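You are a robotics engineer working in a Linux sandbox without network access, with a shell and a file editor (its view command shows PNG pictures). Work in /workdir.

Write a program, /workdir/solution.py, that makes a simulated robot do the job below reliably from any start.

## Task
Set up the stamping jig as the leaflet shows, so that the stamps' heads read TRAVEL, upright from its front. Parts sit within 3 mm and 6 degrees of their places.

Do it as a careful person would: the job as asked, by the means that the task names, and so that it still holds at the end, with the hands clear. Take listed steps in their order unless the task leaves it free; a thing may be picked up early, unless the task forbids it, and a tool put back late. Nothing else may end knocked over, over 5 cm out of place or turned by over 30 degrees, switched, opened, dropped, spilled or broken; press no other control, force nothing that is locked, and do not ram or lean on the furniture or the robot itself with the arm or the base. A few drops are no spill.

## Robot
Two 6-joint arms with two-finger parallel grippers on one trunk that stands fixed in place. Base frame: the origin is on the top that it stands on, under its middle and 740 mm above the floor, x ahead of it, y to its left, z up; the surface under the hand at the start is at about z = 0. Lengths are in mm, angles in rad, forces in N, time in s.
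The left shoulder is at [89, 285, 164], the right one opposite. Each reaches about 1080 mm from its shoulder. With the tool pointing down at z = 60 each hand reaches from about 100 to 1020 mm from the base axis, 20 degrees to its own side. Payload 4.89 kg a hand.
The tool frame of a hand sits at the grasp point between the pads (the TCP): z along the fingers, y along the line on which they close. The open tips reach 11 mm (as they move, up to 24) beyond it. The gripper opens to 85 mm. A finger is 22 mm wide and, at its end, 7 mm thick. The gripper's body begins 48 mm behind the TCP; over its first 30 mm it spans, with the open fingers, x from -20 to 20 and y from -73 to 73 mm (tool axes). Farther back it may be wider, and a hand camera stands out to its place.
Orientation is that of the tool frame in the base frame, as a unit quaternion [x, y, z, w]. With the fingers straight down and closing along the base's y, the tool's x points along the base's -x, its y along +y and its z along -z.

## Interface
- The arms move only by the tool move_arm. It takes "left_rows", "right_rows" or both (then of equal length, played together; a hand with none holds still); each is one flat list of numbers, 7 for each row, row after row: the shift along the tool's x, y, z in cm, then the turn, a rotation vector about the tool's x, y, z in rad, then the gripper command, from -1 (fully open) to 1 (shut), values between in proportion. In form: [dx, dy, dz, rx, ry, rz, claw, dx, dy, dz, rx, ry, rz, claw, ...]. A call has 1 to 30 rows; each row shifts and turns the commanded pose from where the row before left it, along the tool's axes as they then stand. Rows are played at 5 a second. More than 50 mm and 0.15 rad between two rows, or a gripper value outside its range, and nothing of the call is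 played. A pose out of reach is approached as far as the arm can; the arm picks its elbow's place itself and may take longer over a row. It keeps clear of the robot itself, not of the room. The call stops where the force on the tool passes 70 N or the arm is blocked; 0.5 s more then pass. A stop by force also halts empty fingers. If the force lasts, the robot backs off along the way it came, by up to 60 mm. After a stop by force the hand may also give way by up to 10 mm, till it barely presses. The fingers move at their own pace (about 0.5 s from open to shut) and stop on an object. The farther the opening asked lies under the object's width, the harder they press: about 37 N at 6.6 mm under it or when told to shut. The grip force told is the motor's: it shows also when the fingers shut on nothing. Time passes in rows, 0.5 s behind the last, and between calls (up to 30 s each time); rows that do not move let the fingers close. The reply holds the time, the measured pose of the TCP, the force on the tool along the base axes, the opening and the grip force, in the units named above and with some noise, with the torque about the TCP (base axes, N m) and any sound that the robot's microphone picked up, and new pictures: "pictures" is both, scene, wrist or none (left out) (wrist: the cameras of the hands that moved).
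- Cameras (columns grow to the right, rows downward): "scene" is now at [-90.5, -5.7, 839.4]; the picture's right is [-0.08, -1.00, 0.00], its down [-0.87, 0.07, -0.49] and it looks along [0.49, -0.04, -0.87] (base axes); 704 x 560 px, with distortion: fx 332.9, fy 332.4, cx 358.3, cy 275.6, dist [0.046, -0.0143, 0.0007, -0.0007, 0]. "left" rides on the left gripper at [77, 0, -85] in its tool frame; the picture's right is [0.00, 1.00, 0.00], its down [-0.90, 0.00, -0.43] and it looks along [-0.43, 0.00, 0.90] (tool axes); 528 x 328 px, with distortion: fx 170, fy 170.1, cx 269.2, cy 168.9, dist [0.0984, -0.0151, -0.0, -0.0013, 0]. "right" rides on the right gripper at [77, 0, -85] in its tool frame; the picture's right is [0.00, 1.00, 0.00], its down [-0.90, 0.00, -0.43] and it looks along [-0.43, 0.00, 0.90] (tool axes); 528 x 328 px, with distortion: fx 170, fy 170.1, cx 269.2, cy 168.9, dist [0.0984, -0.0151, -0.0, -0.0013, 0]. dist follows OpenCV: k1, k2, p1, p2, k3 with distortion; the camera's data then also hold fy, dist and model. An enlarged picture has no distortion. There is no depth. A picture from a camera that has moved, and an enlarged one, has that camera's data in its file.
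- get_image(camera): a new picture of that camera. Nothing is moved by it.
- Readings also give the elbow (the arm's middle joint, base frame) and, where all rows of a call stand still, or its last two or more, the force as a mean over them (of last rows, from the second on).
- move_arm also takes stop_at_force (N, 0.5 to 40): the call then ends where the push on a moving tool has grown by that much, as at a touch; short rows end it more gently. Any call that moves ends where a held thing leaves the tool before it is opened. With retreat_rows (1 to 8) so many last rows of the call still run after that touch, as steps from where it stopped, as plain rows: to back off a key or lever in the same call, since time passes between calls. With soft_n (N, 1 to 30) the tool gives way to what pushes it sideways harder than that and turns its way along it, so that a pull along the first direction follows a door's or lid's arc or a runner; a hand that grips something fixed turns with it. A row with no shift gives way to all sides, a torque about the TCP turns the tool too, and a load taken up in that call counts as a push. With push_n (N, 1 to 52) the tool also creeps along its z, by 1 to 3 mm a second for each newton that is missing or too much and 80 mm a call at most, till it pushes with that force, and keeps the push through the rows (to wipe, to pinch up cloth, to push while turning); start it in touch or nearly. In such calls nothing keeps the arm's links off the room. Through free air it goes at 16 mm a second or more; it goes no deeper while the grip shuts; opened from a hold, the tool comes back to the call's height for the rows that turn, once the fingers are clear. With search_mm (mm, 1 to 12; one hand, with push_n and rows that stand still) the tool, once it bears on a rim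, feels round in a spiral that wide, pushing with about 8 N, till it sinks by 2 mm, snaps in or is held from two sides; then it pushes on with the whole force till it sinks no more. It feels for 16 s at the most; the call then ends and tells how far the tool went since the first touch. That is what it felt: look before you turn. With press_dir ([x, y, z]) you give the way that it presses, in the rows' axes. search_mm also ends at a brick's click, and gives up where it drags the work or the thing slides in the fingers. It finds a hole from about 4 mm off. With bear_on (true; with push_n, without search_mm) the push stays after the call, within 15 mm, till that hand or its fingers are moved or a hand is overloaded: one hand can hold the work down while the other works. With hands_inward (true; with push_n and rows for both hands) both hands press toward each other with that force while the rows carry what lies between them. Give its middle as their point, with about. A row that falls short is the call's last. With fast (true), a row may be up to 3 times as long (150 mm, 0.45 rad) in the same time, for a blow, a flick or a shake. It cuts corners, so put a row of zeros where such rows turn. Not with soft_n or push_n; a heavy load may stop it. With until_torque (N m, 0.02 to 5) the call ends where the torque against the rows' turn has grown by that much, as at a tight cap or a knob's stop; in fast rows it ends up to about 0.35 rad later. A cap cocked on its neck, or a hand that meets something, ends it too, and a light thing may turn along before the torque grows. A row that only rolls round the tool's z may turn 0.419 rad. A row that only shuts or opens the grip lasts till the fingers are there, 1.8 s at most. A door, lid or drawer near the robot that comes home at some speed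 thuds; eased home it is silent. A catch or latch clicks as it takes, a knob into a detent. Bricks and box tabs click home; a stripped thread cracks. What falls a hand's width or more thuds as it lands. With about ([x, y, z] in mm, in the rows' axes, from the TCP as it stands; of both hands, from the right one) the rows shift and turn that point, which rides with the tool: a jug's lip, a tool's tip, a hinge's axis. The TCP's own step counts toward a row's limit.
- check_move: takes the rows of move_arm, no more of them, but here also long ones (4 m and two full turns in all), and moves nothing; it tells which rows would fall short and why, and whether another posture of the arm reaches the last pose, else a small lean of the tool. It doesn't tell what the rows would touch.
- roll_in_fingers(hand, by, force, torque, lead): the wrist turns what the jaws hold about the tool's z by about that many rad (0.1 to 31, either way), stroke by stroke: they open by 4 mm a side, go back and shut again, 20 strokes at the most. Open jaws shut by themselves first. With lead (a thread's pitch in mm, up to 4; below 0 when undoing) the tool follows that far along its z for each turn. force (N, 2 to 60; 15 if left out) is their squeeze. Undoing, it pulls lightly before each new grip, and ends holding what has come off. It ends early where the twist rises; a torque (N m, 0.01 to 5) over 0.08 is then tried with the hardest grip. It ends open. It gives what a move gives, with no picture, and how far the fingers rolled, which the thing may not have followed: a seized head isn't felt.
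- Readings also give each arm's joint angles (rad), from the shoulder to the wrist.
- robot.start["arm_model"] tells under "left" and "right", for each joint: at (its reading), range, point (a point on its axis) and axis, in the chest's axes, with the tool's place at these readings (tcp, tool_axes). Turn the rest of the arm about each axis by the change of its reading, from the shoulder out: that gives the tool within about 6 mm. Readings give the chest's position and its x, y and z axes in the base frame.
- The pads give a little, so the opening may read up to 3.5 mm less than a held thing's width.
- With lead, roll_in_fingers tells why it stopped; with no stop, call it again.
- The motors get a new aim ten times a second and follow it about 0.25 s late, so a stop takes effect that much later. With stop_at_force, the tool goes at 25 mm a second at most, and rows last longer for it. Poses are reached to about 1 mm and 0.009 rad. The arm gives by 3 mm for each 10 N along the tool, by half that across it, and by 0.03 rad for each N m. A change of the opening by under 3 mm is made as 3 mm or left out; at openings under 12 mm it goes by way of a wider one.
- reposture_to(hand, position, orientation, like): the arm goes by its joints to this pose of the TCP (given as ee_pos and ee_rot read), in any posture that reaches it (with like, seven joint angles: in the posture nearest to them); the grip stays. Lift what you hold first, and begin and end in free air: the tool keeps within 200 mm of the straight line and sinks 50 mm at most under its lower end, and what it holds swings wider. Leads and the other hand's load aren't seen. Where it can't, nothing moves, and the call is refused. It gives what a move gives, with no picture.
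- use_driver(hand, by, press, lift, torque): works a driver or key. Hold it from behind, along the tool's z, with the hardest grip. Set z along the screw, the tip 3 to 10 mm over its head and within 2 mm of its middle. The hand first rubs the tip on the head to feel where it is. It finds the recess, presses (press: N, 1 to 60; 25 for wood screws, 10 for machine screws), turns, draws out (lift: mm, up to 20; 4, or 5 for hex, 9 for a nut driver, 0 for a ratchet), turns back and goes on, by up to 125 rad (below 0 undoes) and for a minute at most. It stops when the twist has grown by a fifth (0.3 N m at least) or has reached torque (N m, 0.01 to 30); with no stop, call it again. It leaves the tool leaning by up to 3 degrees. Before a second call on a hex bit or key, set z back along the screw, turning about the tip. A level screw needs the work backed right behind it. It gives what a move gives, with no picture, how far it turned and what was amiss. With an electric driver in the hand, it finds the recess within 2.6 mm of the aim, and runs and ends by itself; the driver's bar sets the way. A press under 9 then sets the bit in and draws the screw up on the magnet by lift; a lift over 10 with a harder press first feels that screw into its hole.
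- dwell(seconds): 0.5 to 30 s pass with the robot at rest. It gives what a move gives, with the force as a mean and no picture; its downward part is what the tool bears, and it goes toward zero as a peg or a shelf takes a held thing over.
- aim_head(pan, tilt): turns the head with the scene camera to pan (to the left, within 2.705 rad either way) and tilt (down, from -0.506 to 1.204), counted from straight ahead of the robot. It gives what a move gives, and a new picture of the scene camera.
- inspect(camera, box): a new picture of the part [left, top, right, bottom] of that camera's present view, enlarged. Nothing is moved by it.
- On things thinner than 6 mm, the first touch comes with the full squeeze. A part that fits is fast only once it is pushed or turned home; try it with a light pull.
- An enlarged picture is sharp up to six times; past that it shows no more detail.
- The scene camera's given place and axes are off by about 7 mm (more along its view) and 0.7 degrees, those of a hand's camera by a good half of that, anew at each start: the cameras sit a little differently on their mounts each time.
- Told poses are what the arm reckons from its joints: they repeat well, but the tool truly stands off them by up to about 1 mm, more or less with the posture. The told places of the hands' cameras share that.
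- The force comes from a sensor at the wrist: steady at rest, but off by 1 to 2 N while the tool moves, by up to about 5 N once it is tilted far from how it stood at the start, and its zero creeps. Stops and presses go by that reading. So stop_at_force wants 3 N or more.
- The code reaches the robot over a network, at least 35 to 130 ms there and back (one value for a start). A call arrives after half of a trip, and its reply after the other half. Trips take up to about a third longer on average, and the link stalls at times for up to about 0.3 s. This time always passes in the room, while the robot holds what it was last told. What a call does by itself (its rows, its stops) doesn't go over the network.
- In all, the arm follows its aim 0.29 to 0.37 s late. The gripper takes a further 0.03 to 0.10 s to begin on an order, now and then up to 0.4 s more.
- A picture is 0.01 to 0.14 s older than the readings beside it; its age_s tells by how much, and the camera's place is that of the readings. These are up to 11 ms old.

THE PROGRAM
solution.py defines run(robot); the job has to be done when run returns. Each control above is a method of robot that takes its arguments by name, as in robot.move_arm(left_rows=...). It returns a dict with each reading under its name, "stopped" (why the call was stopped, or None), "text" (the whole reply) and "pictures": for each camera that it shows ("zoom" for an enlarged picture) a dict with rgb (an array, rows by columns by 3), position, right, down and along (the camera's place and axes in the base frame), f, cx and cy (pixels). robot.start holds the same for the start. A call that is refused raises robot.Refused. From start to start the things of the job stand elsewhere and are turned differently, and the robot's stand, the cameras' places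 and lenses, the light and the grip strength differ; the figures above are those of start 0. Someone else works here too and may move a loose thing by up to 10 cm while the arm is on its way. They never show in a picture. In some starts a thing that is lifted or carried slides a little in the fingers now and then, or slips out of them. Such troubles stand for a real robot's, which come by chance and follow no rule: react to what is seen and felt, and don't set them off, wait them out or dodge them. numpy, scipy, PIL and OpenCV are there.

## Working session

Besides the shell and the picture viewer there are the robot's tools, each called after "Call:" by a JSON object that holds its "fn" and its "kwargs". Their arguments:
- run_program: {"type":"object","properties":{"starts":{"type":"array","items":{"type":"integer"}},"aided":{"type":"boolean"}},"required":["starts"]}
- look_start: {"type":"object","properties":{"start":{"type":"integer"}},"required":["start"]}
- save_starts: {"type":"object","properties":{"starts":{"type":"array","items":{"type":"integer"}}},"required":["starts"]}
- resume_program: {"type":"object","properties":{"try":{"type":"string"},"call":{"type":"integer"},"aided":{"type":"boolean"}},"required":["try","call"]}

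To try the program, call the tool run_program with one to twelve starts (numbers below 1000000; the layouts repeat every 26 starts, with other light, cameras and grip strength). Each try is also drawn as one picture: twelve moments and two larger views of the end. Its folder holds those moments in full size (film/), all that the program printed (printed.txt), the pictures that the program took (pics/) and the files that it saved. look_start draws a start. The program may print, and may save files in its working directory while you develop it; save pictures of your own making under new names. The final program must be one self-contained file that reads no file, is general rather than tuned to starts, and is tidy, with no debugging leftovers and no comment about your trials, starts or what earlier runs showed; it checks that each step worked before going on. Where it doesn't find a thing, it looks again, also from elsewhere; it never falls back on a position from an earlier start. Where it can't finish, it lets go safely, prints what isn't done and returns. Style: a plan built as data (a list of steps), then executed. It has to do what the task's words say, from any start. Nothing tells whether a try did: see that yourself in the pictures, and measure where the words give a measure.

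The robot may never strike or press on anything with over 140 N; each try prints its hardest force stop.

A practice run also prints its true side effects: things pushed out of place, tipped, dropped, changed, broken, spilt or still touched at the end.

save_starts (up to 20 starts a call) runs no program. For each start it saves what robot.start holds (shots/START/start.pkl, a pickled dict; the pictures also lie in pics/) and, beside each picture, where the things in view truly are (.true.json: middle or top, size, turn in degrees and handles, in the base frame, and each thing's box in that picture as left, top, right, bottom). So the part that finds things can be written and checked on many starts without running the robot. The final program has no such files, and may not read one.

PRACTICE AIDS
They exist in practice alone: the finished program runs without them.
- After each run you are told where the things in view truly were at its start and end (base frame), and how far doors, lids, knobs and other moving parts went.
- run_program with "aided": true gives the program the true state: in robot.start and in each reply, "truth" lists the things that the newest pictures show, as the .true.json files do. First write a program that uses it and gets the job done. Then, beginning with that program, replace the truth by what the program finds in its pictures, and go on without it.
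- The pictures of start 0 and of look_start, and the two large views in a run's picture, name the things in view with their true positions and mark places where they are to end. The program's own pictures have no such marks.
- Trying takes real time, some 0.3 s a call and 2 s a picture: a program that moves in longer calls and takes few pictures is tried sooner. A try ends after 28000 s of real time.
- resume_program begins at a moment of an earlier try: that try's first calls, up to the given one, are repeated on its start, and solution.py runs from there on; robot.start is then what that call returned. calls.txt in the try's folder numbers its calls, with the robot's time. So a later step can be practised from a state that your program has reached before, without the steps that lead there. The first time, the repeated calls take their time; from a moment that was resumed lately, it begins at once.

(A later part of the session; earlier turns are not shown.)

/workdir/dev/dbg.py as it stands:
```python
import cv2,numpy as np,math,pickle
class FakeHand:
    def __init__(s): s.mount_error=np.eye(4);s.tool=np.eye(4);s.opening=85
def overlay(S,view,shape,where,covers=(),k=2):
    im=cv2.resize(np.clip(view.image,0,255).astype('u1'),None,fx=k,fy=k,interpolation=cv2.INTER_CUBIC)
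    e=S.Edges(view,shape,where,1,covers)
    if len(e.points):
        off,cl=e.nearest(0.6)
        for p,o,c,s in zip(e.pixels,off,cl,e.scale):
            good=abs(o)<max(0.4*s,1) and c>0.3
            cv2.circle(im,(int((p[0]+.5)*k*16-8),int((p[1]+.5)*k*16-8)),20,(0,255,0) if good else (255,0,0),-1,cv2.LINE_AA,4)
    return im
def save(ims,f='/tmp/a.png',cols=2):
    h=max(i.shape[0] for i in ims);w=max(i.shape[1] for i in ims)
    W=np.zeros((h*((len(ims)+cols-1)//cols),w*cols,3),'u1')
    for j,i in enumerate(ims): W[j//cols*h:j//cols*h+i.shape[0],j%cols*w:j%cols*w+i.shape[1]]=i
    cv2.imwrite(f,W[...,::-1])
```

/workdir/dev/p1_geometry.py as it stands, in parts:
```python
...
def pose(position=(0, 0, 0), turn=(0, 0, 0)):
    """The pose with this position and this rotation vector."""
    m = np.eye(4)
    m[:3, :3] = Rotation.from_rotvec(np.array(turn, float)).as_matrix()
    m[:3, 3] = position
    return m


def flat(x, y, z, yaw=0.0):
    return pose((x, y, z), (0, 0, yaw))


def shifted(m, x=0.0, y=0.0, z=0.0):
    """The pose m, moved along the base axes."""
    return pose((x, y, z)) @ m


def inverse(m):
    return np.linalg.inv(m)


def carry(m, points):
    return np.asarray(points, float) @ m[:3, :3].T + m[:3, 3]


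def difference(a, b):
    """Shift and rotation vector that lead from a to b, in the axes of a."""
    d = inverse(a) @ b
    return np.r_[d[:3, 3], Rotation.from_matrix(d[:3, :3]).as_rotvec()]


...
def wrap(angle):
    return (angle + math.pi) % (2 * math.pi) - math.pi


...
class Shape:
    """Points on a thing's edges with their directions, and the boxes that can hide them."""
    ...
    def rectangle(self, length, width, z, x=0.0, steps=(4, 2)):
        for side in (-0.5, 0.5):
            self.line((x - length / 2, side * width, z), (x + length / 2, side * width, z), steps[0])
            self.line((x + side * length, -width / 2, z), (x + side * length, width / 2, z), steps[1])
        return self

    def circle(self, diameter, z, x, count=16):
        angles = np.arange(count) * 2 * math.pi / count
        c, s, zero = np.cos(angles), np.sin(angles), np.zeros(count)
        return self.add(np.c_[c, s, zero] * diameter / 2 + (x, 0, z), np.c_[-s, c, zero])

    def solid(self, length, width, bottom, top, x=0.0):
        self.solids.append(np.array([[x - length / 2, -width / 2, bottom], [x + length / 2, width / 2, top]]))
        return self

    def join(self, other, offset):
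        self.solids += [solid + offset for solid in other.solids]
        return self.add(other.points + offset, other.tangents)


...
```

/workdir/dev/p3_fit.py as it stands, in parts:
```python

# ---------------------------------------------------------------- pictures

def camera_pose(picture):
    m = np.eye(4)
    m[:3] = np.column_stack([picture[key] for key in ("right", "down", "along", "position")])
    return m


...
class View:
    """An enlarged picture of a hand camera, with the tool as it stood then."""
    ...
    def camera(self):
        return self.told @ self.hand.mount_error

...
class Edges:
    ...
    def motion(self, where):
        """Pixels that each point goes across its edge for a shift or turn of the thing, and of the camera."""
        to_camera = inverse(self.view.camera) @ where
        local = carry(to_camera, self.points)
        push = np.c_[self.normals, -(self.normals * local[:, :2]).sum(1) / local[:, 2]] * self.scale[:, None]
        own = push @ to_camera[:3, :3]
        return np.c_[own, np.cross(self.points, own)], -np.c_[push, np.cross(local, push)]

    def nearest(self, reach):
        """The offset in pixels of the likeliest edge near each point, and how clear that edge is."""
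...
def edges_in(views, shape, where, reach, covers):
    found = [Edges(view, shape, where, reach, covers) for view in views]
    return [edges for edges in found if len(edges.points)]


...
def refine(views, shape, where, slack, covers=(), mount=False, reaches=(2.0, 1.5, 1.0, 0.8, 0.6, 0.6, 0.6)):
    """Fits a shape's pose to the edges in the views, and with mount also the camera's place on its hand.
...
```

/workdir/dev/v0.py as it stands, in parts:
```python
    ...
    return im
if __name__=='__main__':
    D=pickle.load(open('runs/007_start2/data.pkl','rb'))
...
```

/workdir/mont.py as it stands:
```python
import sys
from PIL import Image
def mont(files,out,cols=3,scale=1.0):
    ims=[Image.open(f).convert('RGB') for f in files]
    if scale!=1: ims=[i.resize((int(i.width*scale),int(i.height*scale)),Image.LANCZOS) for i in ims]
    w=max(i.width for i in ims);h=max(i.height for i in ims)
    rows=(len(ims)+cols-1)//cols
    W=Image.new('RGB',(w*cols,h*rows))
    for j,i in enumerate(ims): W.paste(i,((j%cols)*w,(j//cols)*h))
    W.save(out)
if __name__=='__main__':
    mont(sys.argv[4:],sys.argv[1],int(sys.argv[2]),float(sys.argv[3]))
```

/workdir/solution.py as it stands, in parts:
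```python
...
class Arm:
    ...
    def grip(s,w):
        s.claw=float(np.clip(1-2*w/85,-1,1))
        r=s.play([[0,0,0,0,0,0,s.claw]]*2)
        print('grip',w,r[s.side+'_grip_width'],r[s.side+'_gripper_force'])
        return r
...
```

View /tmp/a.png

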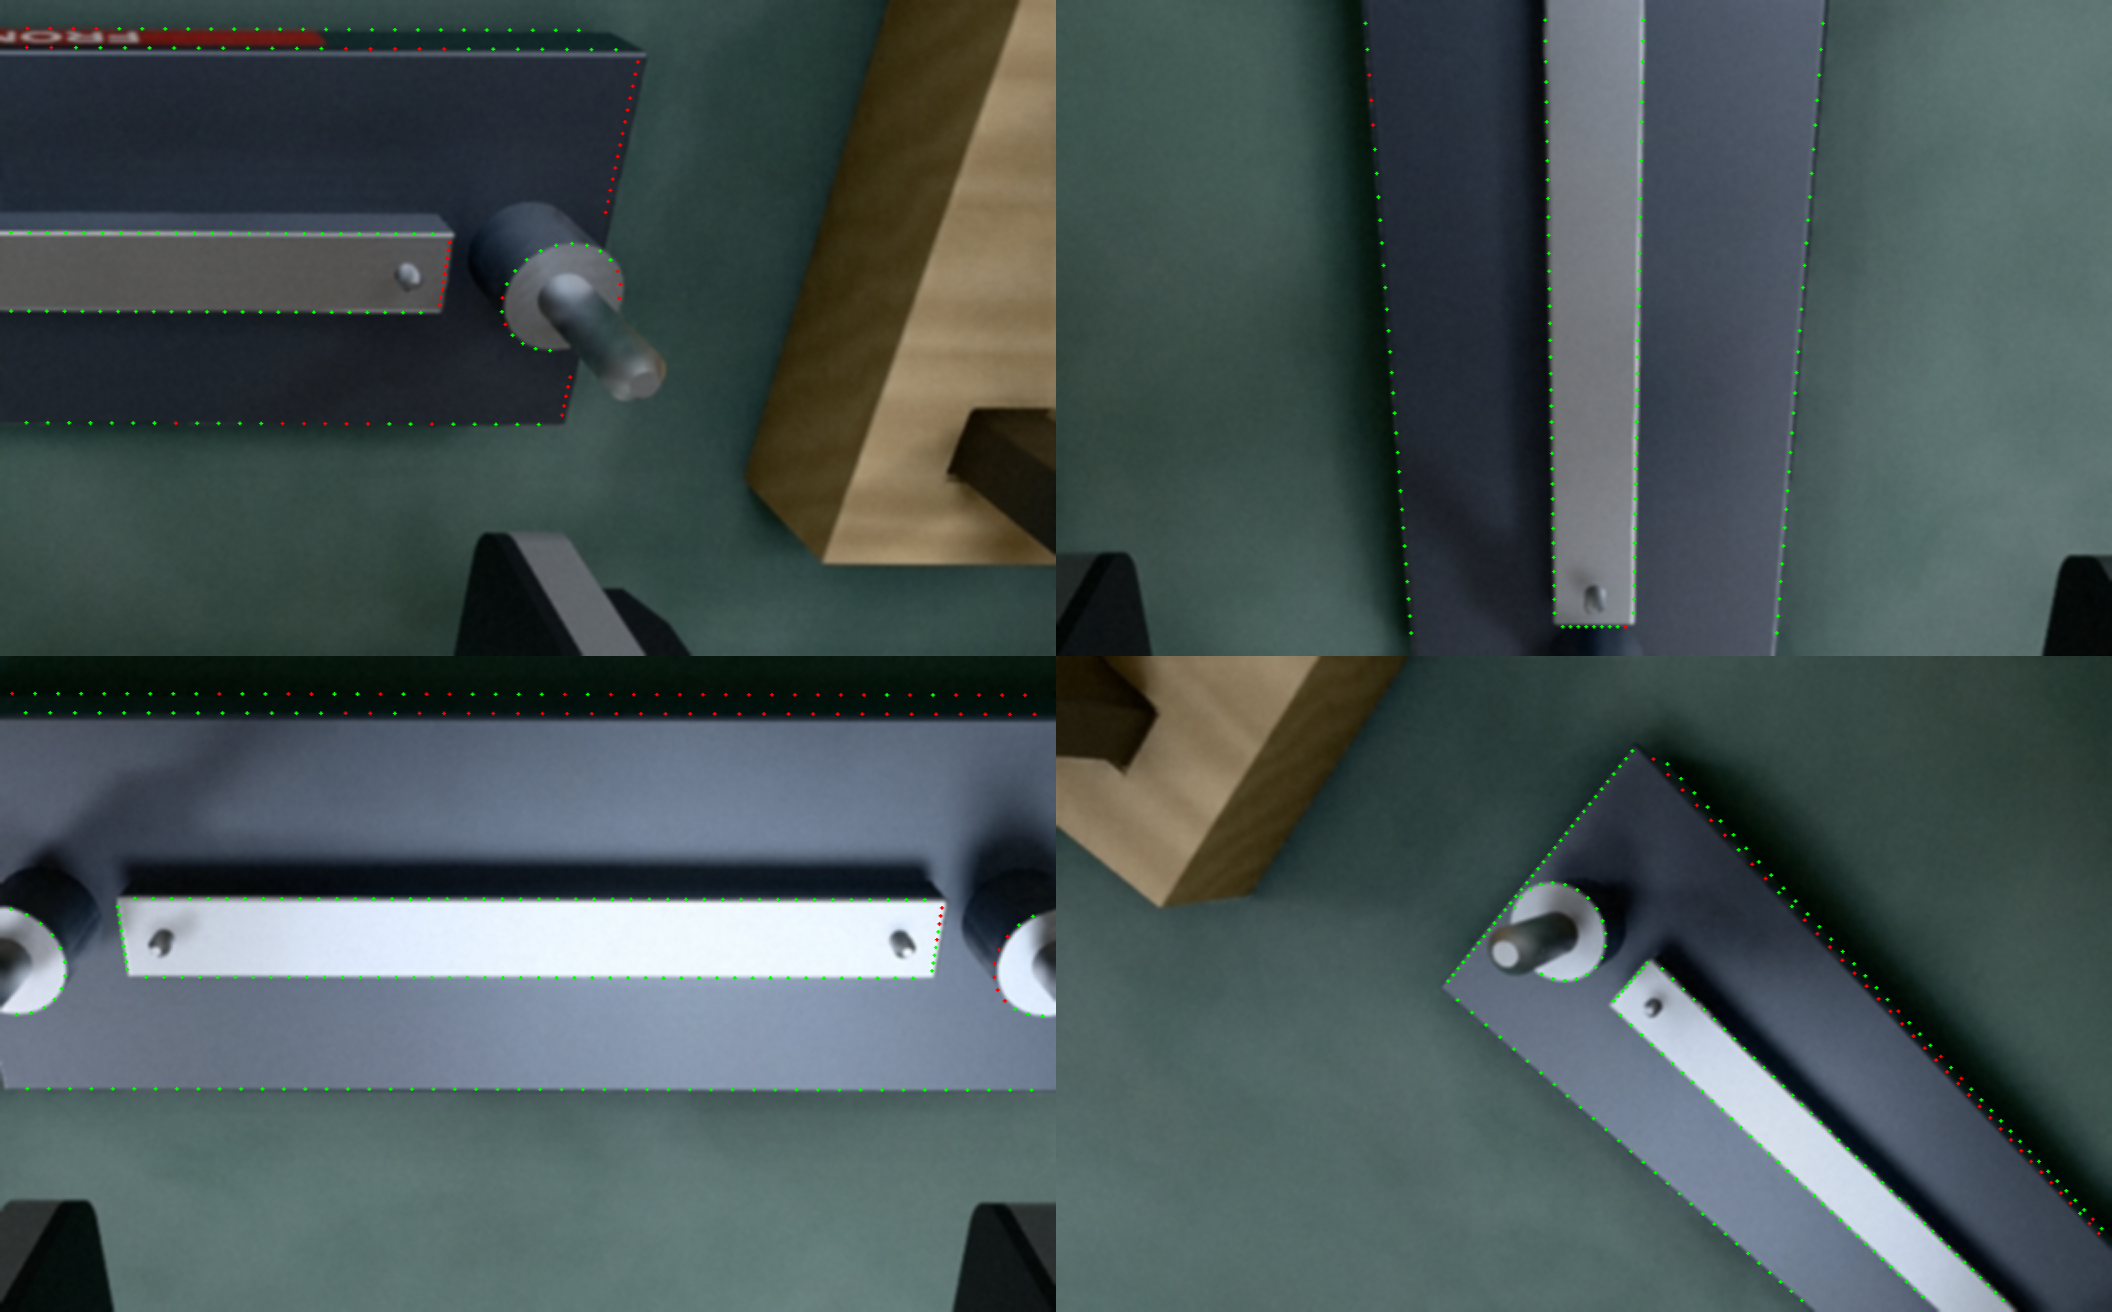

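```bash
cd /workdir; cat > dev/p5_hand.py <<'EOF'


# ---------------------------------------------------------------- hands

class Trouble(Exception):
    """A step did not go as planned."""


DOWN = pose(turn=(0, math.pi, 0))
FULL_OPENING = 85.0
WRIST_RANGE = 2.9


def downward(x, y, z, facing):
    """The tool pointing down, its camera behind it and looking towards the heading `facing`."""
    return flat(x, y, z, facing) @ DOWN


def facing_and_tilt(tool):
    turn = Rotation.from_matrix((tool @ DOWN)[:3, :3])
    _, _, z, w = turn.as_quat()
    facing = wrap(2 * math.atan2(z, w))
    return facing, (Rotation.from_rotvec((0, 0, -facing)) * turn).as_rotvec()


class Hand:
    """One arm with its gripper and its camera."""

    def __init__(self, robot, side):
        self.robot, self.side = robot, side
        self.outward = 1 if side == "left" else -1
        model = robot.start["arm_model"][side]
        self.foot = np.array(model["point"][0][:2])
        self.sidestep = abs(np.subtract(model["tcp"], model["point"][0]) @ model["axis"][1])
        self.claw = -1.0
        self.read(robot.start)
        self.lens = robot.start["pictures"][side]
        self.mount = inverse(self.tool) @ camera_pose(self.lens)
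        self.mount_error = np.eye(4)
        self.calibrated = False

    def read(self, reply):
        self.tool = pose(reply[self.side + "_ee_pos"], Rotation.from_quat(reply[self.side + "_ee_rot"]).as_rotvec())
        self.opening = reply[self.side + "_grip_width"]
        self.force = np.array(reply[self.side + "_contact_force"])
        return reply

    def distance(self, position):
        return float(np.linalg.norm(np.asarray(position)[:2] - self.foot))

    def bearing(self, position):
        """The heading of the arm when its tool points down at this position."""
        dx, dy = np.asarray(position)[:2] - self.foot
        return math.atan2(dy, dx) + self.outward * math.asin(min(1.0, self.sidestep / math.hypot(dx, dy)))

    def wrist(self, tool):
        return wrap(facing_and_tilt(tool)[0] - self.bearing(tool[:3, 3]))

    def leg(self, start, end, step, turn):
        """Poses along a straight line, turning the way that keeps the wrist inside its range."""
        wrists = self.wrist(start), self.wrist(end)
        tilts = facing_and_tilt(start)[1], facing_and_tilt(end)[1]

        def between(share):
            position = start[:3, 3] + share * (end[:3, 3] - start[:3, 3])
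            facing = self.bearing(position) + wrists[0] + share * (wrists[1] - wrists[0])
            return flat(*position, facing) @ pose(turn=tilts[0] + share * (tilts[1] - tilts[0])) @ DOWN

        trial = [between(k / 8) for k in range(9)]
        steps = np.array([difference(a, b) for a, b in zip(trial, trial[1:])])
        count = math.ceil(8 * max(np.linalg.norm(steps[:, :3], axis=1).max() / step,
                                  np.linalg.norm(steps[:, 3:], axis=1).max() / turn, 0.01))
        return [between((k + 1) / count) for k in range(count)]

    def rows(self, goals, step, turn):
        poses = [self.tool]
        for goal in goals:
            poses += self.leg(poses[-1], goal, step, turn)
        return [[*(difference(a, b) * (0.1, 0.1, 0.1, 1, 1, 1)), self.claw] for a, b in zip(poses, poses[1:])]

    def as_argument(self, rows):
        return {self.side + "_rows": [float(value) for row in rows for value in row]}

    def play(self, rows, **options):
        """Plays the rows and returns why they were stopped, if they were."""
        for first in range(0, len(rows), 30):
            reply = self.read(self.robot.move_arm(**self.as_argument(rows[first:first + 30]), **options))
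            if reply["stopped"]:
                return reply["stopped"]
        return None

    def can_reach(self, *goals):
        if any(abs(self.wrist(goal)) > WRIST_RANGE or self.distance(goal[:3, 3]) < self.sidestep for goal in goals):
            return False
        rows = self.rows(goals, 300, 0.9)
        return len(rows) <= 30 and "short" not in self.robot.check_move(**self.as_argument(rows))["text"]

    def move(self, *goals, step=40):
        """Goes through the goals in free air."""
        stopped = self.play(self.rows(goals, step, 0.135))
        if stopped or np.linalg.norm(self.tool[:3, 3] - goals[-1][:3, 3]) > 8:
            raise Trouble(f"the {self.side} hand did not get where it was sent ({stopped or 'out of reach'})")

    def rest(self):
        self.read(self.robot.dwell(seconds=0.5))

    def set_opening(self, width):
        self.claw = float(np.clip(1 - 2 * width / FULL_OPENING, -1, 1))
        self.play([[0, 0, 0, 0, 0, 0, self.claw]] * 2)

    def look(self, points, margin=3):
        """An enlarged picture of the points from where the hand stands, or None if they are out of view."""
        local = carry(inverse(self.tool @ self.mount @ self.mount_error), points)
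        local = local[local[:, 2] > 10]
        if not len(local):
            return None
        lens = self.lens
        matrix = np.array([[lens["f"], 0, lens["cx"]], [0, lens.get("fy", lens["f"]), lens["cy"]], [0, 0, 1]])
        rays = np.c_[np.clip(local[:, :2] / local[:, 2:], -1.5, 1.5), np.ones(len(local))]
        pixels = cv2.projectPoints(rays, np.zeros(3), np.zeros(3), matrix, np.array(lens.get("dist", [0.0] * 5)))[0][:, 0]
        size = np.array(lens["rgb"].shape[1::-1])
        low, high = np.clip(pixels.min(0) - margin, 0, size), np.clip(pixels.max(0) + margin, 0, size)
        if (high - low).min() < 5:
            return None
        reply = self.robot.inspect(camera=self.side, box=[int(round(value)) for value in (*low, *high)])
        return View(reply["pictures"]["zoom"], self)
EOF
cat > dev/rec.py <<'EOF'


import pickle as _pk
LOG=[];LABEL=['']
_vi=View.__init__
def _init(self,picture,hand):
    _vi(self,picture,hand)
    self.n=len(LOG)
    LOG.append(dict(label=LABEL[0],picture=picture,tool=hand.tool.copy(),opening=hand.opening,side=hand.side,mount_error=hand.mount_error.copy()))
View.__init__=_init
def dump(): _pk.dump(LOG,open('views.pkl','wb'))
def corners(m,l,w,z0,z1,x=0): return carry(m,[(x+i*l/2,j*w/2,z) for i in(-1,1) for j in(-1,1) for z in(z0,z1)])
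EOF
cat dev/p1_geometry.py dev/p3_fit.py dev/p5_hand.py dev/rec.py > solution.py; cat >> solution.py <<'EOF'
def run(robot):
    T={t['name']:t for t in robot.start['truth']}
    def tp(n,upd=None):
        if upd: T.update({t['name']:t for t in robot.get_image(camera=upd)['truth']})
        t=T[n];return flat(*t['centre'][:2],0,math.radians(t['yaw']))
    L,R=Hand(robot,'left'),Hand(robot,'right')
    for h in (L,R):
        x,y,z=h.tool[:3,3]
        h.move(downward(x-25,y,max(z,310),0),downward(360,y,310,0))
    a0=math.atan2(*(L.tool[:2,3]-L.foot)[::-1]);r0=L.distance(L.tool[:3,3])
    goals=[]
    for a in np.linspace(a0,math.radians(150),8)[1:]:
        r=np.interp(a,[a0,1.2,2.6],[r0,400,560]);p=L.foot+r*np.array([math.cos(a),math.sin(a)])
        goals.append(downward(*p,310,L.bearing(p)))
    L.move(*goals[:4]);robot.get_image(camera='left');L.move(*goals[4:6]);robot.get_image(camera='left');L.move(goals[6]);robot.get_image(camera='left');robot.get_image(camera='scene')
    R.move(downward(300,0,200,0.8))
    for p in ([230,250,80],[230,310,80],[230,360,80],[230,407,80],[230,407,180],[230,407,250],[180,400,80],[290,407,180],[340,407,180],[390,407,180],[340,350,250],[230,480,180],[140,150,100],[140,0,100]):
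        print(p,''.join('.' if R.can_reach(downward(p[0],p[1],max(p[2],180),a),downward(*p,a)) else 'x' for a in np.radians(np.arange(-90,240,30))))
    J=tp('stamping jig','right')
    R.move(downward(*J[:2,3],115,0.8));R.rest()
    J=tp('stamping jig','right')
    for k,(off,z,a) in enumerate([(0,120,0),(-50,120,0),(60,120,0),(0,200,0),(0,120,90),(0,120,180),(-50,120,180),(60,120,180),(0,120,135),(0,120,-45),(0,120,-80)]):
        a=math.radians(a)
        g=downward(J[0,3]+off*math.cos(a),J[1,3]+off*math.sin(a),z,a)
        R.move(g);e=[difference(g,R.tool)];R.rest();e.append(difference(g,R.tool));R.rest();e.append(difference(g,R.tool))
        R.move(g);R.rest();e.append(difference(g,R.tool));R.move(g);R.rest();e.append(difference(g,R.tool))
        if k<6: print(' | '.join(' '.join('%.1f'%v for v in d*[1,1,1,1000,1000,1000]) for d in e))
        LABEL[0]=f'jig{k}'
        for x in (-48,48): R.look(corners(J,96,70,0,50,x))
    print('JIG',T['stamping jig'])
    S=tp('letter t stamp','right')
    for k,(off,z,a) in enumerate([(40,150,0),(0,130,0),(0,130,90)]):
        R.move(downward(S[0,3]+off,S[1,3],z,math.radians(a)));R.rest();LABEL[0]=f'stamp{k}'
        R.look(corners(tp('stamp rack','right'),160,110,28,74));R.look(corners(S,20,20,28,74))
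    S=tp('letter t stamp','right')
    R.set_opening(26);R.move(downward(S[0,3],S[1,3],110,math.pi/2));R.move(downward(S[0,3],S[1,3],110,math.pi/2));R.rest()
    LABEL[0]='hover';R.look(corners(S,20,20,28,74))
    print(R.play(R.rows([downward(S[0,3],S[1,3],80,math.pi/2)],5,.1),stop_at_force=6))
    R.set_opening(0);print('open',R.opening,R.force)
    R.move(shifted(R.tool,z=40),step=10);R.move(shifted(R.tool,z=50));R.rest();print(R.opening,R.force)
    LABEL[0]='held';R.look(carry(R.tool,[(i*12,j*12,z) for i in(-1,1) for j in(-1,1) for z in(0,80)]))
    R.look(carry(R.tool,[(i*12,j*12,z) for i in(-1,1) for j in(-1,1) for z in(50,80)]))
    r=robot.get_image(camera='scene');c=r['pictures']['scene']
    l=carry(inverse(camera_pose(c)),carry(R.tool,[(0,0,40)]))[0];u,v=l[:2]/l[2]*c['f']+[c['cx'],c['cy']]
    robot.inspect(camera='scene',box=[int(u-55),int(v-45),int(u+55),int(v+45)])
    dump()
EOF
```

```text
(no output)
```

Call:
{"fn": "run_program", "kwargs": {"starts": [17], "aided": true}}

```text
start 17: the program ran to its end; ended at 138 s after 298 calls; force stops 0; side effects: sj stamp t is still touched; picture: runs/008_start17/film.png
truly, at the start (base frame, mm): stamping jig middle [305.0, 12.0, 31.0], turned -170.0 degrees; long brass tag middle [272.0, -269.0, 20.0], turned -84.0 degrees; stamp guide middle [374.0, -183.0, 20.0], turned -109.0 degrees; letter e stamp middle [280.0, 257.0, 39.0], turned -90.0 degrees; letter a stamp middle [280.0, 181.0, 39.0], turned 0.0 degrees; letter l stamp middle [340.0, 257.0, 39.0], turned -90.0 degrees; letter r stamp middle [340.0, 219.0, 39.0], turned -180.0 degrees; letter v stamp middle [340.0, 181.0, 39.0], turned -90.0 degrees; letter t stamp middle [340.0, 143.0, 39.0], turned -90.0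 degrees; stamping jig leaflet middle [541.0, -90.0, 133.0], turned -92.0 degrees; copper wire spool middle [625.0, 575.0, 24.0], turned 90.0 degrees; stamp rack middle [310.0, 200.0, 14.0], turned -90.0 degrees; jig parts board middle [310.0, -265.0, 10.0], turned -84.0 degrees; letter k stamp middle [280.0, 219.0, 39.0], turned -90.0 degrees; letter f stamp middle [280.0, 143.0, 39.0], turned -90.0 degrees; brass wire spool middle [610.0, 660.0, 24.0], turned 90.0 degrees
truly, at the end (base frame, mm): stamping jig middle [305.0, 12.0, 31.0], turned -170.0 degrees; stamp guide middle [374.0, -183.0, 20.0], turned -109.0 degrees; letter e stamp middle [280.0, 257.0, 39.0], turned -90.0 degrees; letter a stamp middle [280.0, 181.0, 39.0], turned 0.0 degrees; letter l stamp middle [340.0, 257.0, 39.0], turned -90.0 degrees; letter r stamp middle [340.0, 219.0, 39.0], turned 180.0 degrees; letter v stamp middle [340.0, 181.0, 39.0], turned -90.0 degrees; letter t stamp middle [340.0, 143.0, 129.0], turned -90.0 degrees; letter f stamp middle [280.0, 143.0, 39.0], turned -90.0 degrees; letter k stamp middle [280.0, 219.0, 39.0], turned -90.0 degrees; stamp rack middle [310.0, 200.0, 14.0], turned -90.0 degrees; stamping jig leaflet middle [541.0, -90.0, 133.0], turned -92.0 degrees; duster middle [268.0, 499.0, 23.0], its own corners [[304.0, 523.0, 1.0], [247.0, 582.0, 1.0], [290.0, 588.0, 28.0], [219.0, 419.0, 1.0]], 18% lying open; jig parts board middle [310.0, -265.0, 10.0], turned -84.0 degrees
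[230, 250, 80] ...........
[230, 310, 80] ...........
[230, 360, 80] ...........
[230, 407, 80] ..xx.......
[230, 407, 180] ...........
[230, 407, 250] ...........
[180, 400, 80] xxxxxxxxxxx
[290, 407, 180] ...........
[340, 407, 180] ...........
[390, 407, 180] ...........
[340, 350, 250] ...........
[230, 480, 180] xxxxxxxxxxx
[140, 150, 100] ...........
[140, 0, 100] ...........
-0.7 -0.4 -0.1 0.0 -4.0 4.0 | -0.7 -0.4 -0.1 -2.0 -4.0 0.0 | -0.7 -0.4 -0.1 -2.0 -4.0 0.0 | 0.4 -0.2 0.1 4.0 4.0 -0.0 | -0.4 0.6 -0.4 -2.0 -4.0 0.0
0.5 -0.2 -0.2 4.0 4.0 2.0 | 0.2 -0.2 -0.1 4.0 4.0 2.0 | 0.2 -0.2 -0.1 4.0 4.0 2.0 | -0.5 0.2 -0.3 -2.0 -4.0 2.0 | 0.6 -0.2 -0.2 -2.0 -4.0 2.0
-0.7 0.4 1.0 4.0 6.0 2.0 | -0.4 0.3 1.1 4.0 6.0 2.0 | -0.4 0.3 1.1 4.0 6.0 2.0 | -0.4 0.4 -0.1 -2.0 -4.0 -6.0 | 0.3 0.1 -0.2 2.0 2.0 4.0
0.4 -0.6 -0.4 -0.0 -2.0 -6.0 | 0.1 -0.6 -0.2 -0.0 -0.0 -6.0 | 0.1 -0.6 -0.2 -0.0 -0.0 -6.0 | 0.3 0.0 0.7 0.0 0.0 4.0 | -0.4 0.5 -0.4 0.0 0.0 4.0
-0.2 0.3 0.2 -2.8 -0.0 -5.7 | -0.1 0.3 0.2 -2.8 -0.0 -2.8 | -0.1 0.3 0.2 -2.8 -0.0 -2.8 | -0.1 0.3 0.2 -2.8 -0.0 -2.8 | 0.9 -0.2 0.0 4.2 -4.2 -2.8
0.3 -0.5 -0.2 -0.0 0.0 -2.0 | 0.3 -0.5 -0.2 -0.0 0.0 -0.0 | 0.3 -0.5 -0.2 -0.0 0.0 -0.0 | -0.2 -0.3 -0.1 -0.0 0.0 -0.0 | -0.2 -0.3 -0.1 -0.0 0.0 -0.0
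JIG {'name': 'stamping jig', 'centre': [305.0, 12.0, 31.0], 'size': [190.0, 68.0, 62.0], 'yaw': -170.0, 'tilt': 0, 'foot_top_z': [0.0, 62.0]}
None
open 12.1 [0.8 0.3 0.6]
12.1 [ 0.6  0.1 -1.8]
```

```bash
cd /workdir/runs/008*; python3 ../../mont.py /tmp/a.png 3 1 $(ls pics/*left.png | tail -3) $(ls pics/*zoom.png | tail -7) $(ls pics/*scene.png | tail -2)
```

```text
(no output)
```

View /tmp/a.png

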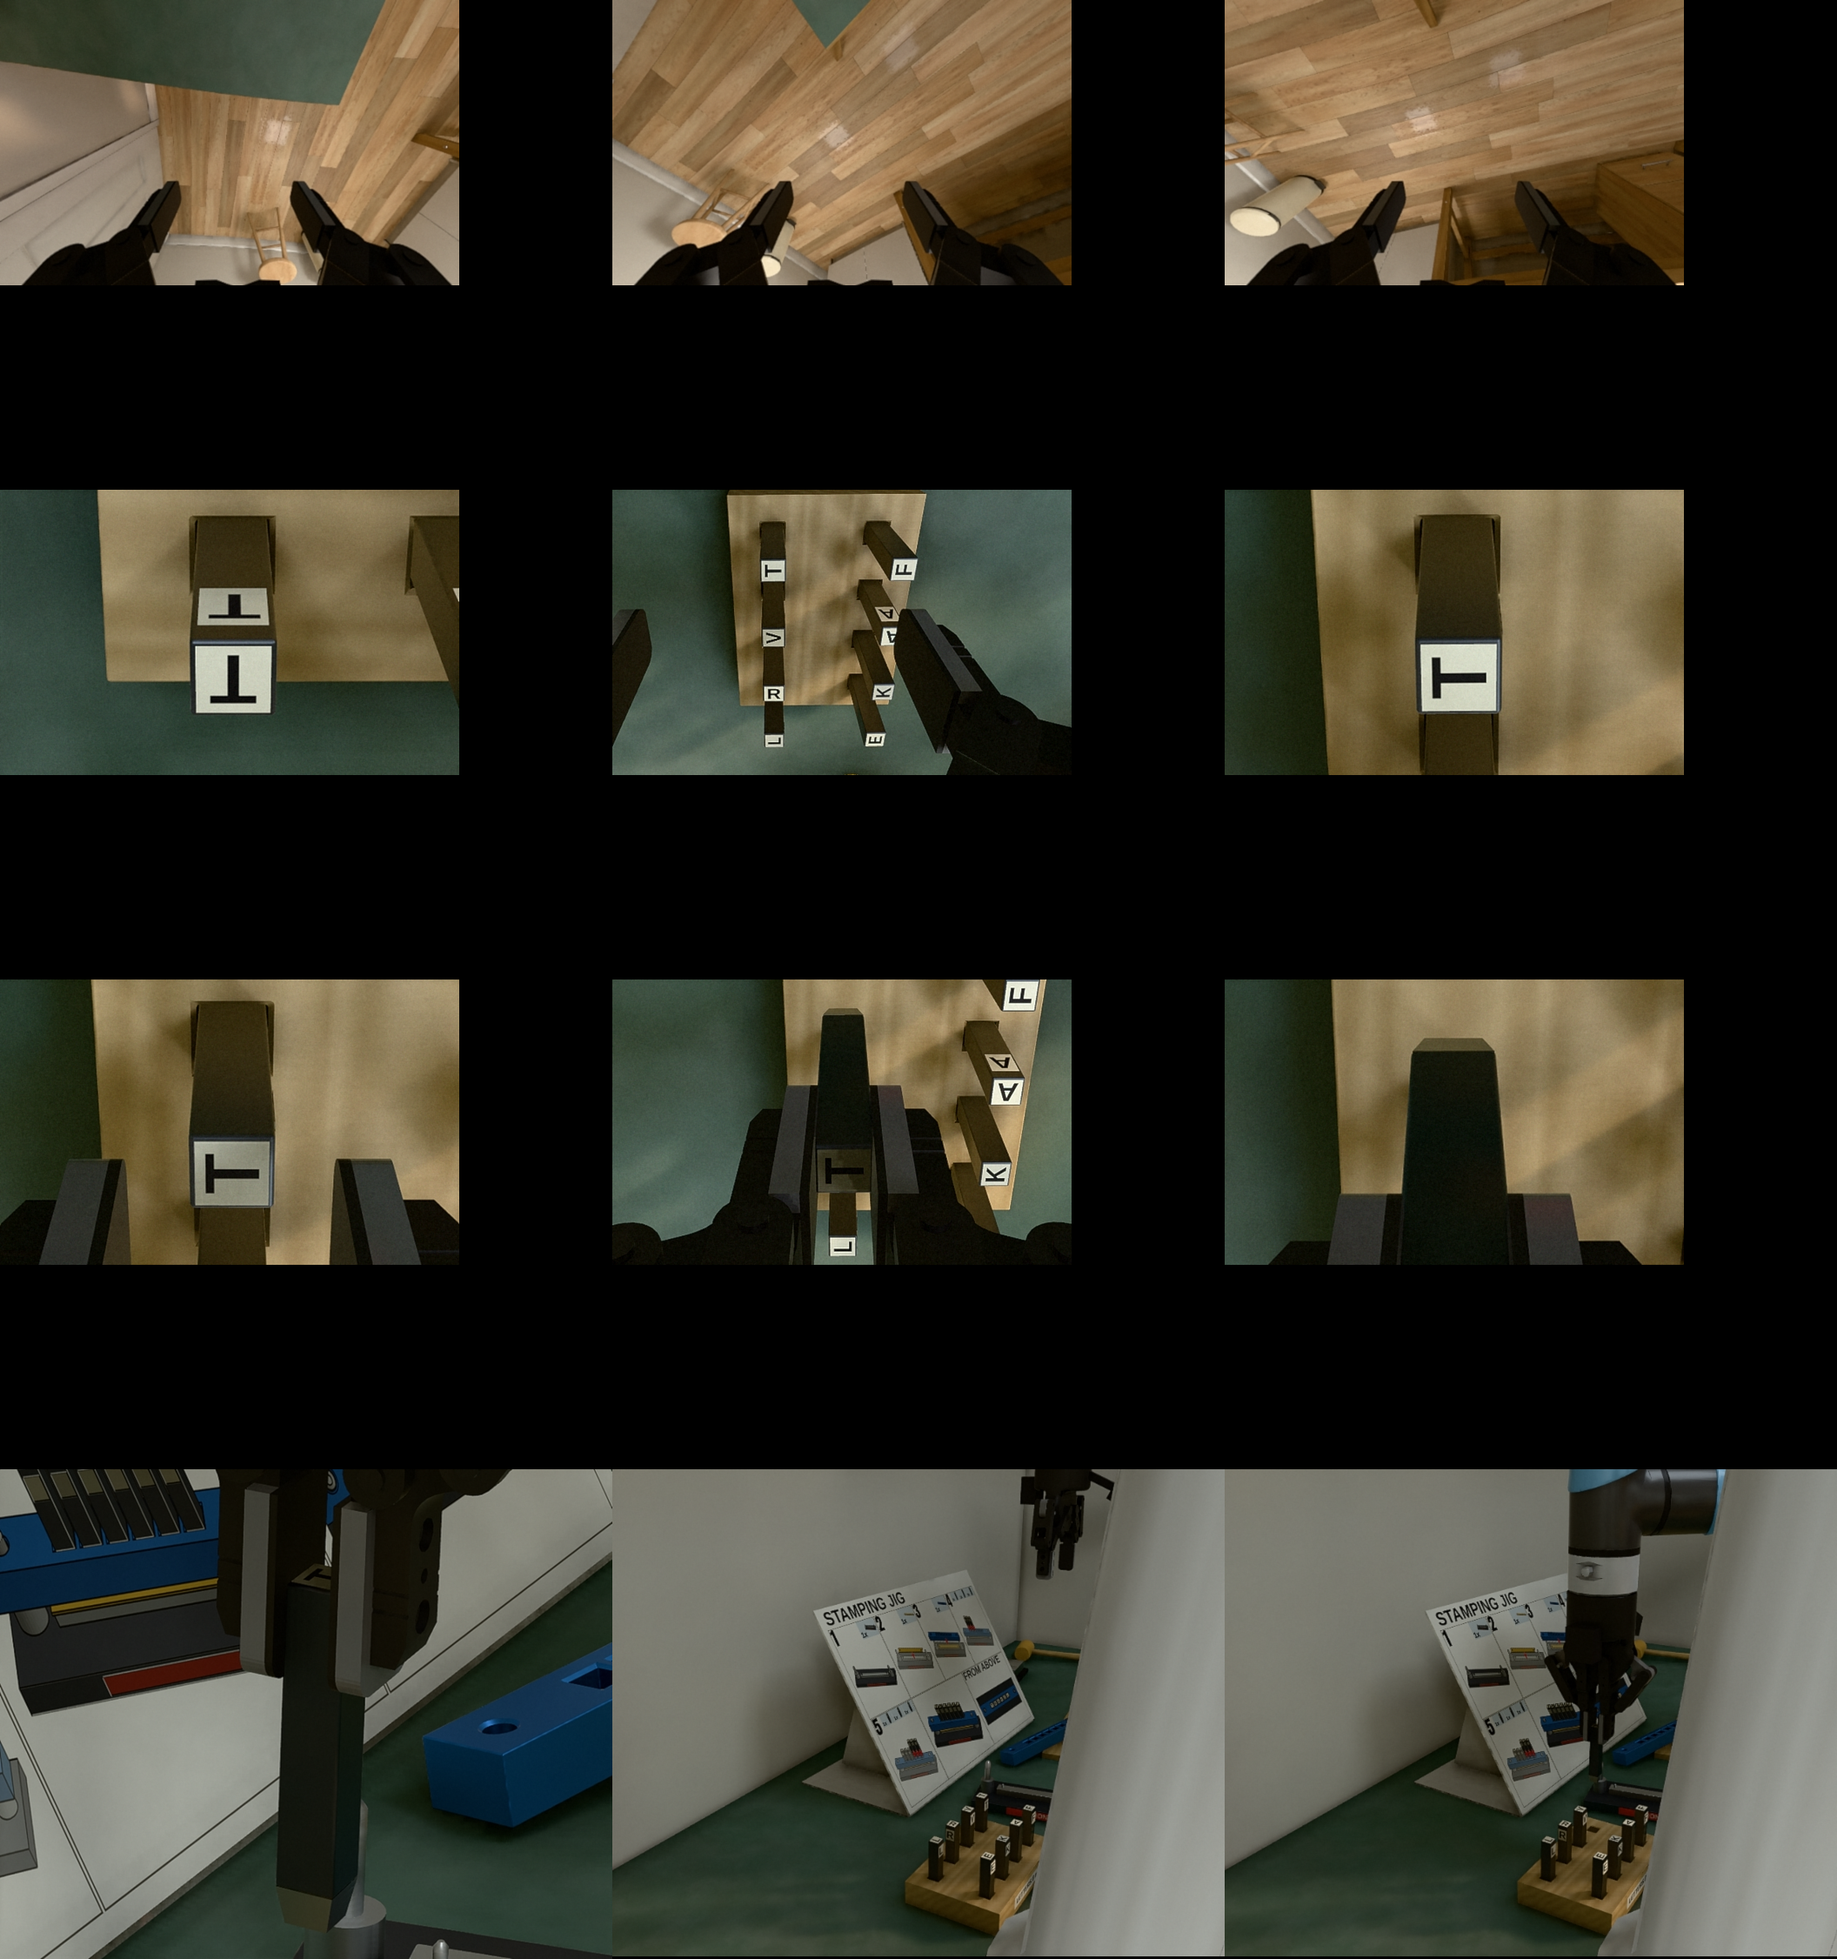

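```bash
cd /workdir; cat dev/p1_geometry.py dev/p3_fit.py dev/p5_hand.py dev/rec.py > solution.py; cat >> solution.py <<'EOF'
def run(robot):
    R=Hand(robot,'right')
    x,y,z=R.tool[:3,3]
    R.move(downward(x-25,y,max(z,310),0),downward(360,y,310,0),downward(300,0,200,0.3));R.rest()
    g=R.tool.copy()
    def show(tag,r):
        print(tag,' '.join('%5.1f'%v for v in difference(g,R.tool)*[1,1,1,1000,1000,1000]),np.round((np.array(r['right_joint angles'])-q0)*1000).astype(int))
    q0=np.array(robot.dwell(seconds=0.5)['right_joint angles'])
    for ax,d in ((0,0.02),(5,0.002),(3,0.002)):
        c=0
        for sg in [1]*5+[-1]*8+[1]*3:
            row=[0]*6+[-1];row[ax]=sg*d;c+=sg*d
            r=R.read(robot.move_arm(right_rows=row+[0]*6+[-1]))
            show('ax%d %6.3f'%(ax,c),r)
    for k in range(8):
        row=[0]*6+[-1];row[2]=1.0 if k<4 else -1.0
        r=R.read(robot.move_arm(right_rows=row+[0]*6+[-1]));show('z',r)
EOF
cat > dev/v2.py <<'EOF'
import core as S,sys
from core import *
from dbg import *
from scipy.optimize import least_squares
def load(f):
    H=FakeHand();out=[]
    for d in pickle.load(open(f,'rb')):
        H.tool=d['tool'];H.opening=d['opening'];v=View(d['picture'],H);v.label=d['label'];out.append(v)
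    return H,out
def jig(g):
    s=Shape().solid(g['bl'],g['bw'],0,g['b']).solid(g['al'],14,0,g['a'])
    s.rectangle(g['bl'],g['bw'],g['b'],steps=(4.01,2.01)).rectangle(g['al'],g['aw'],g['a'],steps=(3.1,1.5))
    for x in(-g['px'],g['px']):
        s.solid(g['cd'],g['cd'],0,g['c'],x).solid(8,8,0,62,x).circle(g['cd'],g['c'],x,24).circle(g['td'],g['t'],x,12)
    return s
if __name__=='__main__':
    H,V=load('/workdir/runs/008_start17/views.pkl')
    views=[v for v in V if v.label.startswith('jig')]
    g=dict(bl=190,bw=67,b=16,a=26,al=132,aw=14,px=82,cd=18,c=36,t=62,td=4)
    w=flat(305,12,0,math.radians(-170))
    sl=[10,10,1e-3,1e-5,1e-5,.1]
    for v in views[:2]: pass
    f=refine(views,jig(g),w,sl,mount=True,reaches=(6,6,5,5,4,4,3,3,2,2,1.5,1,1,.6,.6))
    print(f.score,difference(w,f.pose).round(3),difference(np.eye(4),H.mount_error).round(4))
    keys=[k for k in g if k not in('t',)]
    for it,reach in enumerate([1.5,1.5,1,1,.8,.6,.6,.6]):
        s0=jig(g);dP=[]
        for k in keys:
            g2=dict(g);g2[k]+=1e-3;dP.append((jig(g2).points-s0.points)/1e-3)
        A=[];b=[];W=[];sc=[]
        for e in edges_in(views,s0,f.pose,reach,()):
            o,c=e.motion(f.pose);off,cl=e.nearest(reach)
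            A.append(np.c_[o[:,[0,1,5]],c,np.stack([(o[:,:3]*d[e.index]).sum(1) for d in dP],1)]);b.append(off);W.append(cl);sc.append(e.scale)
        A=np.vstack(A);b=np.hstack(b);W=np.hstack(W);sc=np.hstack(sc);x=np.zeros(A.shape[1])
        for _ in range(5):
            ww=W/(1+((b-A@x)/np.maximum(.35*reach*sc,.6))**2);x=np.linalg.solve(A.T*ww@A+1e-3*np.eye(len(x)),A.T@(ww*b))
        f.pose=f.pose@flat(x[0],x[1],0,x[2]);H.mount_error=H.mount_error@pose(x[3:6],x[6:9])
        for k,d in zip(keys,x[9:]): g[k]+=d
    print({k:round(float(v),2) for k,v in g.items()},np.median(abs(b-A@x)/sc),difference(w,f.pose).round(3),difference(np.eye(4),H.mount_error).round(4))
    for i in range(0,len(views),2):
        f2=refine(views[i:i+2],jig(g),f.pose,sl);print(views[i].label,round(f2.score,2),(difference(f.pose,f2.pose)*[1,1,1,1e3,1e3,1e3]).round(2))
    pickle.dump(H.mount_error,open('/tmp/me17.pkl','wb'))
    save([overlay(S,views[k],jig(g),f.pose) for k in (0,9,10,15)])
EOF
cd dev; python3 v2.py
```

```text
0.8044938016528925 [-0.172 -1.188 -0.    -0.    -0.     0.006] [ 3.4790e-01  3.7528e+00 -3.0566e+00  7.7000e-03  2.4000e-03 -1.1000e-03]
{'bl': 189.4, 'bw': 67.12, 'b': 15.02, 'a': 24.39, 'al': 131.82, 'aw': 13.83, 'px': 81.0, 'cd': 18.08, 'c': 33.78, 't': 62.0, 'td': 3.97} 0.1282651240132949 [-0.031 -1.176 -0.    -0.    -0.     0.006] [ 4.2770e-01  3.1439e+00 -1.6276e+00  7.8000e-03  1.9000e-03 -9.0000e-04]
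jig0 0.92 [ 0.13  0.14  0.   -0.    0.   -0.27]
jig1 0.91 [ 0.05  0.01  0.    0.    0.   -0.38]
jig2 0.95 [ 0.06 -0.12 -0.   -0.   -0.   -0.58]
jig3 0.97 [-0.07  0.01 -0.   -0.    0.   -0.59]
jig4 0.96 [-0.01 -0.08 -0.   -0.    0.    0.48]
jig5 0.95 [-0.16 -0.19 -0.   -0.    0.    0.7 ]
jig6 0.87 [ 0.29  0.1  -0.   -0.    0.    0.54]
jig7 0.94 [ 0.03 -0.05 -0.   -0.    0.   -0.97]
jig8 0.98 [-0.07  0.09 -0.   -0.    0.    0.88]
jig9 0.9 [ 0.15  0.06  0.   -0.    0.   -0.16]
jig10 0.96 [-0.13  0.01  0.   -0.    0.   -0.6 ]
```

Call:
{"fn": "run_program", "kwargs": {"starts": [17], "aided": true}}

```text
start 17: the program ran to its end; ended at 66 s after 59 calls; force stops 0; side effects: none; picture: runs/009_start17/film.png
truly, at the start (base frame, mm): stamping jig middle [305.0, 12.0, 31.0], turned -170.0 degrees; long brass tag middle [272.0, -269.0, 20.0], turned -84.0 degrees; stamp guide middle [374.0, -183.0, 20.0], turned -109.0 degrees; letter e stamp middle [280.0, 257.0, 39.0], turned -90.0 degrees; letter a stamp middle [280.0, 181.0, 39.0], turned 0.0 degrees; letter l stamp middle [340.0, 257.0, 39.0], turned -90.0 degrees; letter r stamp middle [340.0, 219.0, 39.0], turned -180.0 degrees; letter v stamp middle [340.0, 181.0, 39.0], turned -90.0 degrees; letter t stamp middle [340.0, 143.0, 39.0], turned -90.0 degrees; stamping jig leaflet middle [541.0, -90.0, 133.0], turned -92.0 degrees; copper wire spool middle [625.0, 575.0, 24.0], turned 90.0 degrees; stamp rack middle [310.0, 200.0, 14.0], turned -90.0 degrees; jig parts board middle [310.0, -265.0, 10.0], turned -84.0 degrees; letter k stamp middle [280.0, 219.0, 39.0], turned -90.0 degrees; letter f stamp middle [280.0, 143.0, 39.0], turned -90.0 degrees; brass wire spool middle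 [610.0, 660.0, 24.0], turned 90.0 degrees
truly, at the end (base frame, mm): stamping jig middle [305.0, 12.0, 31.0], turned -170.0 degrees; long brass tag middle [272.0, -269.0, 20.0], turned -84.0 degrees; stamp guide middle [374.0, -183.0, 20.0], turned -109.0 degrees; letter e stamp middle [280.0, 257.0, 39.0], turned -90.0 degrees; letter a stamp middle [280.0, 181.0, 39.0], turned 0.0 degrees; letter l stamp middle [340.0, 257.0, 39.0], turned -90.0 degrees; letter r stamp middle [340.0, 219.0, 39.0], turned -180.0 degrees; letter v stamp middle [340.0, 181.0, 39.0], turned -90.0 degrees; letter t stamp middle [340.0, 143.0, 39.0], turned -90.0 degrees; letter f stamp middle [280.0, 143.0, 39.0], turned -90.0 degrees; letter k stamp middle [280.0, 219.0, 39.0], turned -90.0 degrees; stamp rack middle [310.0, 200.0, 14.0], turned -90.0 degrees; stamping jig leaflet middle [541.0, -90.0, 133.0], turned -92.0 degrees; jig parts board middle [310.0, -265.0, 10.0], turned -84.0 degrees; copper wire spool middle [625.0, 575.0, 24.0], turned 90.0 degrees; brass wire spool middle [610.0, 660.0, 24.0], turned 90.0 degrees
0.1  -0.0   0.0   7.9 [ 0  2  0 -3  0  0  9]
ax5  0.010  -0.9   0.3   0.1  -0.0   0.0   7.9 [ 0  2  0 -3  0  0  9]
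ax5  0.008  -0.9   0.3   0.1  -0.0   0.0   7.9 [ 0  2  0 -3  0  0  9]
ax5  0.006  -0.9   0.3   0.1  -0.0   0.0   7.9 [ 0  2  0 -3  0  0  9]
ax5  0.004  -0.9   0.3   0.1  -0.0   0.0   7.9 [ 0  2  0 -3  0  0  9]
ax5  0.002  -0.9   0.3   0.1  -0.0   0.0   7.9 [ 0  2  0 -3  0  0  9]
ax5  0.000  -0.9   0.3   0.1  -0.0  -0.0  -0.0 [ 0  2  0 -2  0  0  0]
ax5 -0.002  -0.9   0.3   0.1  -0.0  -0.0  -0.0 [ 0  2  0 -2  0  0  0]
ax5 -0.004  -0.9   0.3   0.1  -0.0  -0.0  -0.0 [ 0  2  0 -2  0  0  0]
ax5 -0.006  -0.9   0.3   0.1  -0.0  -0.0  -0.0 [ 0  2  0 -2  0  0  0]
ax5 -0.004  -0.9   0.3   0.1  -0.0  -0.0  -0.0 [ 0  2  0 -2  0  0  0]
ax5 -0.002  -0.9   0.3   0.1  -0.0  -0.0  -0.0 [ 0  2  0 -2  0  0  0]
ax5  0.000  -0.9   0.3   0.1  -0.0  -0.0  -0.0 [ 0  2  0 -2  0  0  0]
ax3  0.002  -0.9   0.3   0.1  -0.0  -0.0  -0.0 [ 0  2  0 -2  0  0  0]
ax3  0.004  -0.9   0.3   0.1  -0.0  -0.0  -0.0 [ 0  2  0 -2  0  0  0]
ax3  0.006  -0.9   0.3   0.1  -0.0  -0.0  -0.0 [ 0  2  0 -2  0  0  0]
ax3  0.008  -0.8   0.4   0.1   8.5  -2.8   0.0 [ 6  6  0 -5 -4  8  6]
ax3  0.010  -0.9   0.3   0.1   8.5  -2.8   0.0 [ 6  6  0 -5 -2  8  6]
ax3  0.008  -0.9   0.3   0.1   8.5  -2.8   0.0 [ 6  6  0 -5 -2  8  6]
ax3  0.006  -0.9   0.3   0.1   8.5  -2.8   0.0 [ 6  6  0 -5 -2  8  6]
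ax3  0.004  -0.9   0.3   0.2  -0.0  -0.0  -0.0 [ 0  2  0 -2  0  0  0]
ax3  0.002  -0.9   0.3   0.2  -0.0  -0.0  -0.0 [ 0  2  0 -2  0  0  0]
ax3  0.000  -0.9   0.3   0.2  -0.0  -0.0  -0.0 [ 0  2  0 -2  0  0  0]
ax3 -0.002  -0.9   0.3   0.2  -0.0  -0.0  -0.0 [ 0  2  0 -2  0  0  0]
ax3 -0.004  -0.9   0.3   0.2  -0.0  -0.0  -0.0 [ 0  2  0 -2  0  0  0]
ax3 -0.006  -1.0   0.2   0.2  -8.2   0.8  -0.0 [-5  0  0  0  3 -9 -5]
ax3 -0.004  -1.0   0.2   0.2  -8.2   0.8  -0.0 [-5  0  0  0  3 -9 -5]
ax3 -0.002  -1.0   0.2   0.2  -0.0  -0.0  -0.0 [ 0  2  0 -2  0  0  0]
ax3  0.000  -0.9   0.3   0.2  -0.0  -0.0  -0.0 [ 0  2  0 -2  0  0  0]
z  -0.4  -0.0   9.6  -0.0  -0.0  -0.0 [ 0 11  0 16 26  0  0]
z  -0.5  -0.1  19.7  -0.0  -0.0  -0.0 [ 0 21  0 33 54  0  0]
z  -0.6  -0.0  30.2  -0.0  -0.0  -0.0 [ 0 34  0 49 84  0  0]
z  -0.6   0.2  40.1  -0.0  -0.0  -0.0 [  0  46   0  66 111   0   0]
z  -0.5   0.2  30.2  -0.0  -0.0  -0.0 [ 0 34  0 49 84  0  0]
z  -0.5   0.1  19.3  -0.0  -0.0  -0.0 [ 0 21  0 33 54  0  0]
z  -0.5  -0.1  10.3  -0.0  -0.0  -0.0 [ 0 11  0 16 28  0  0]
z  -0.4  -0.4  -0.1  -0.0  -0.0  -0.0 [ 0  0  0 -2  0  0  0]
```

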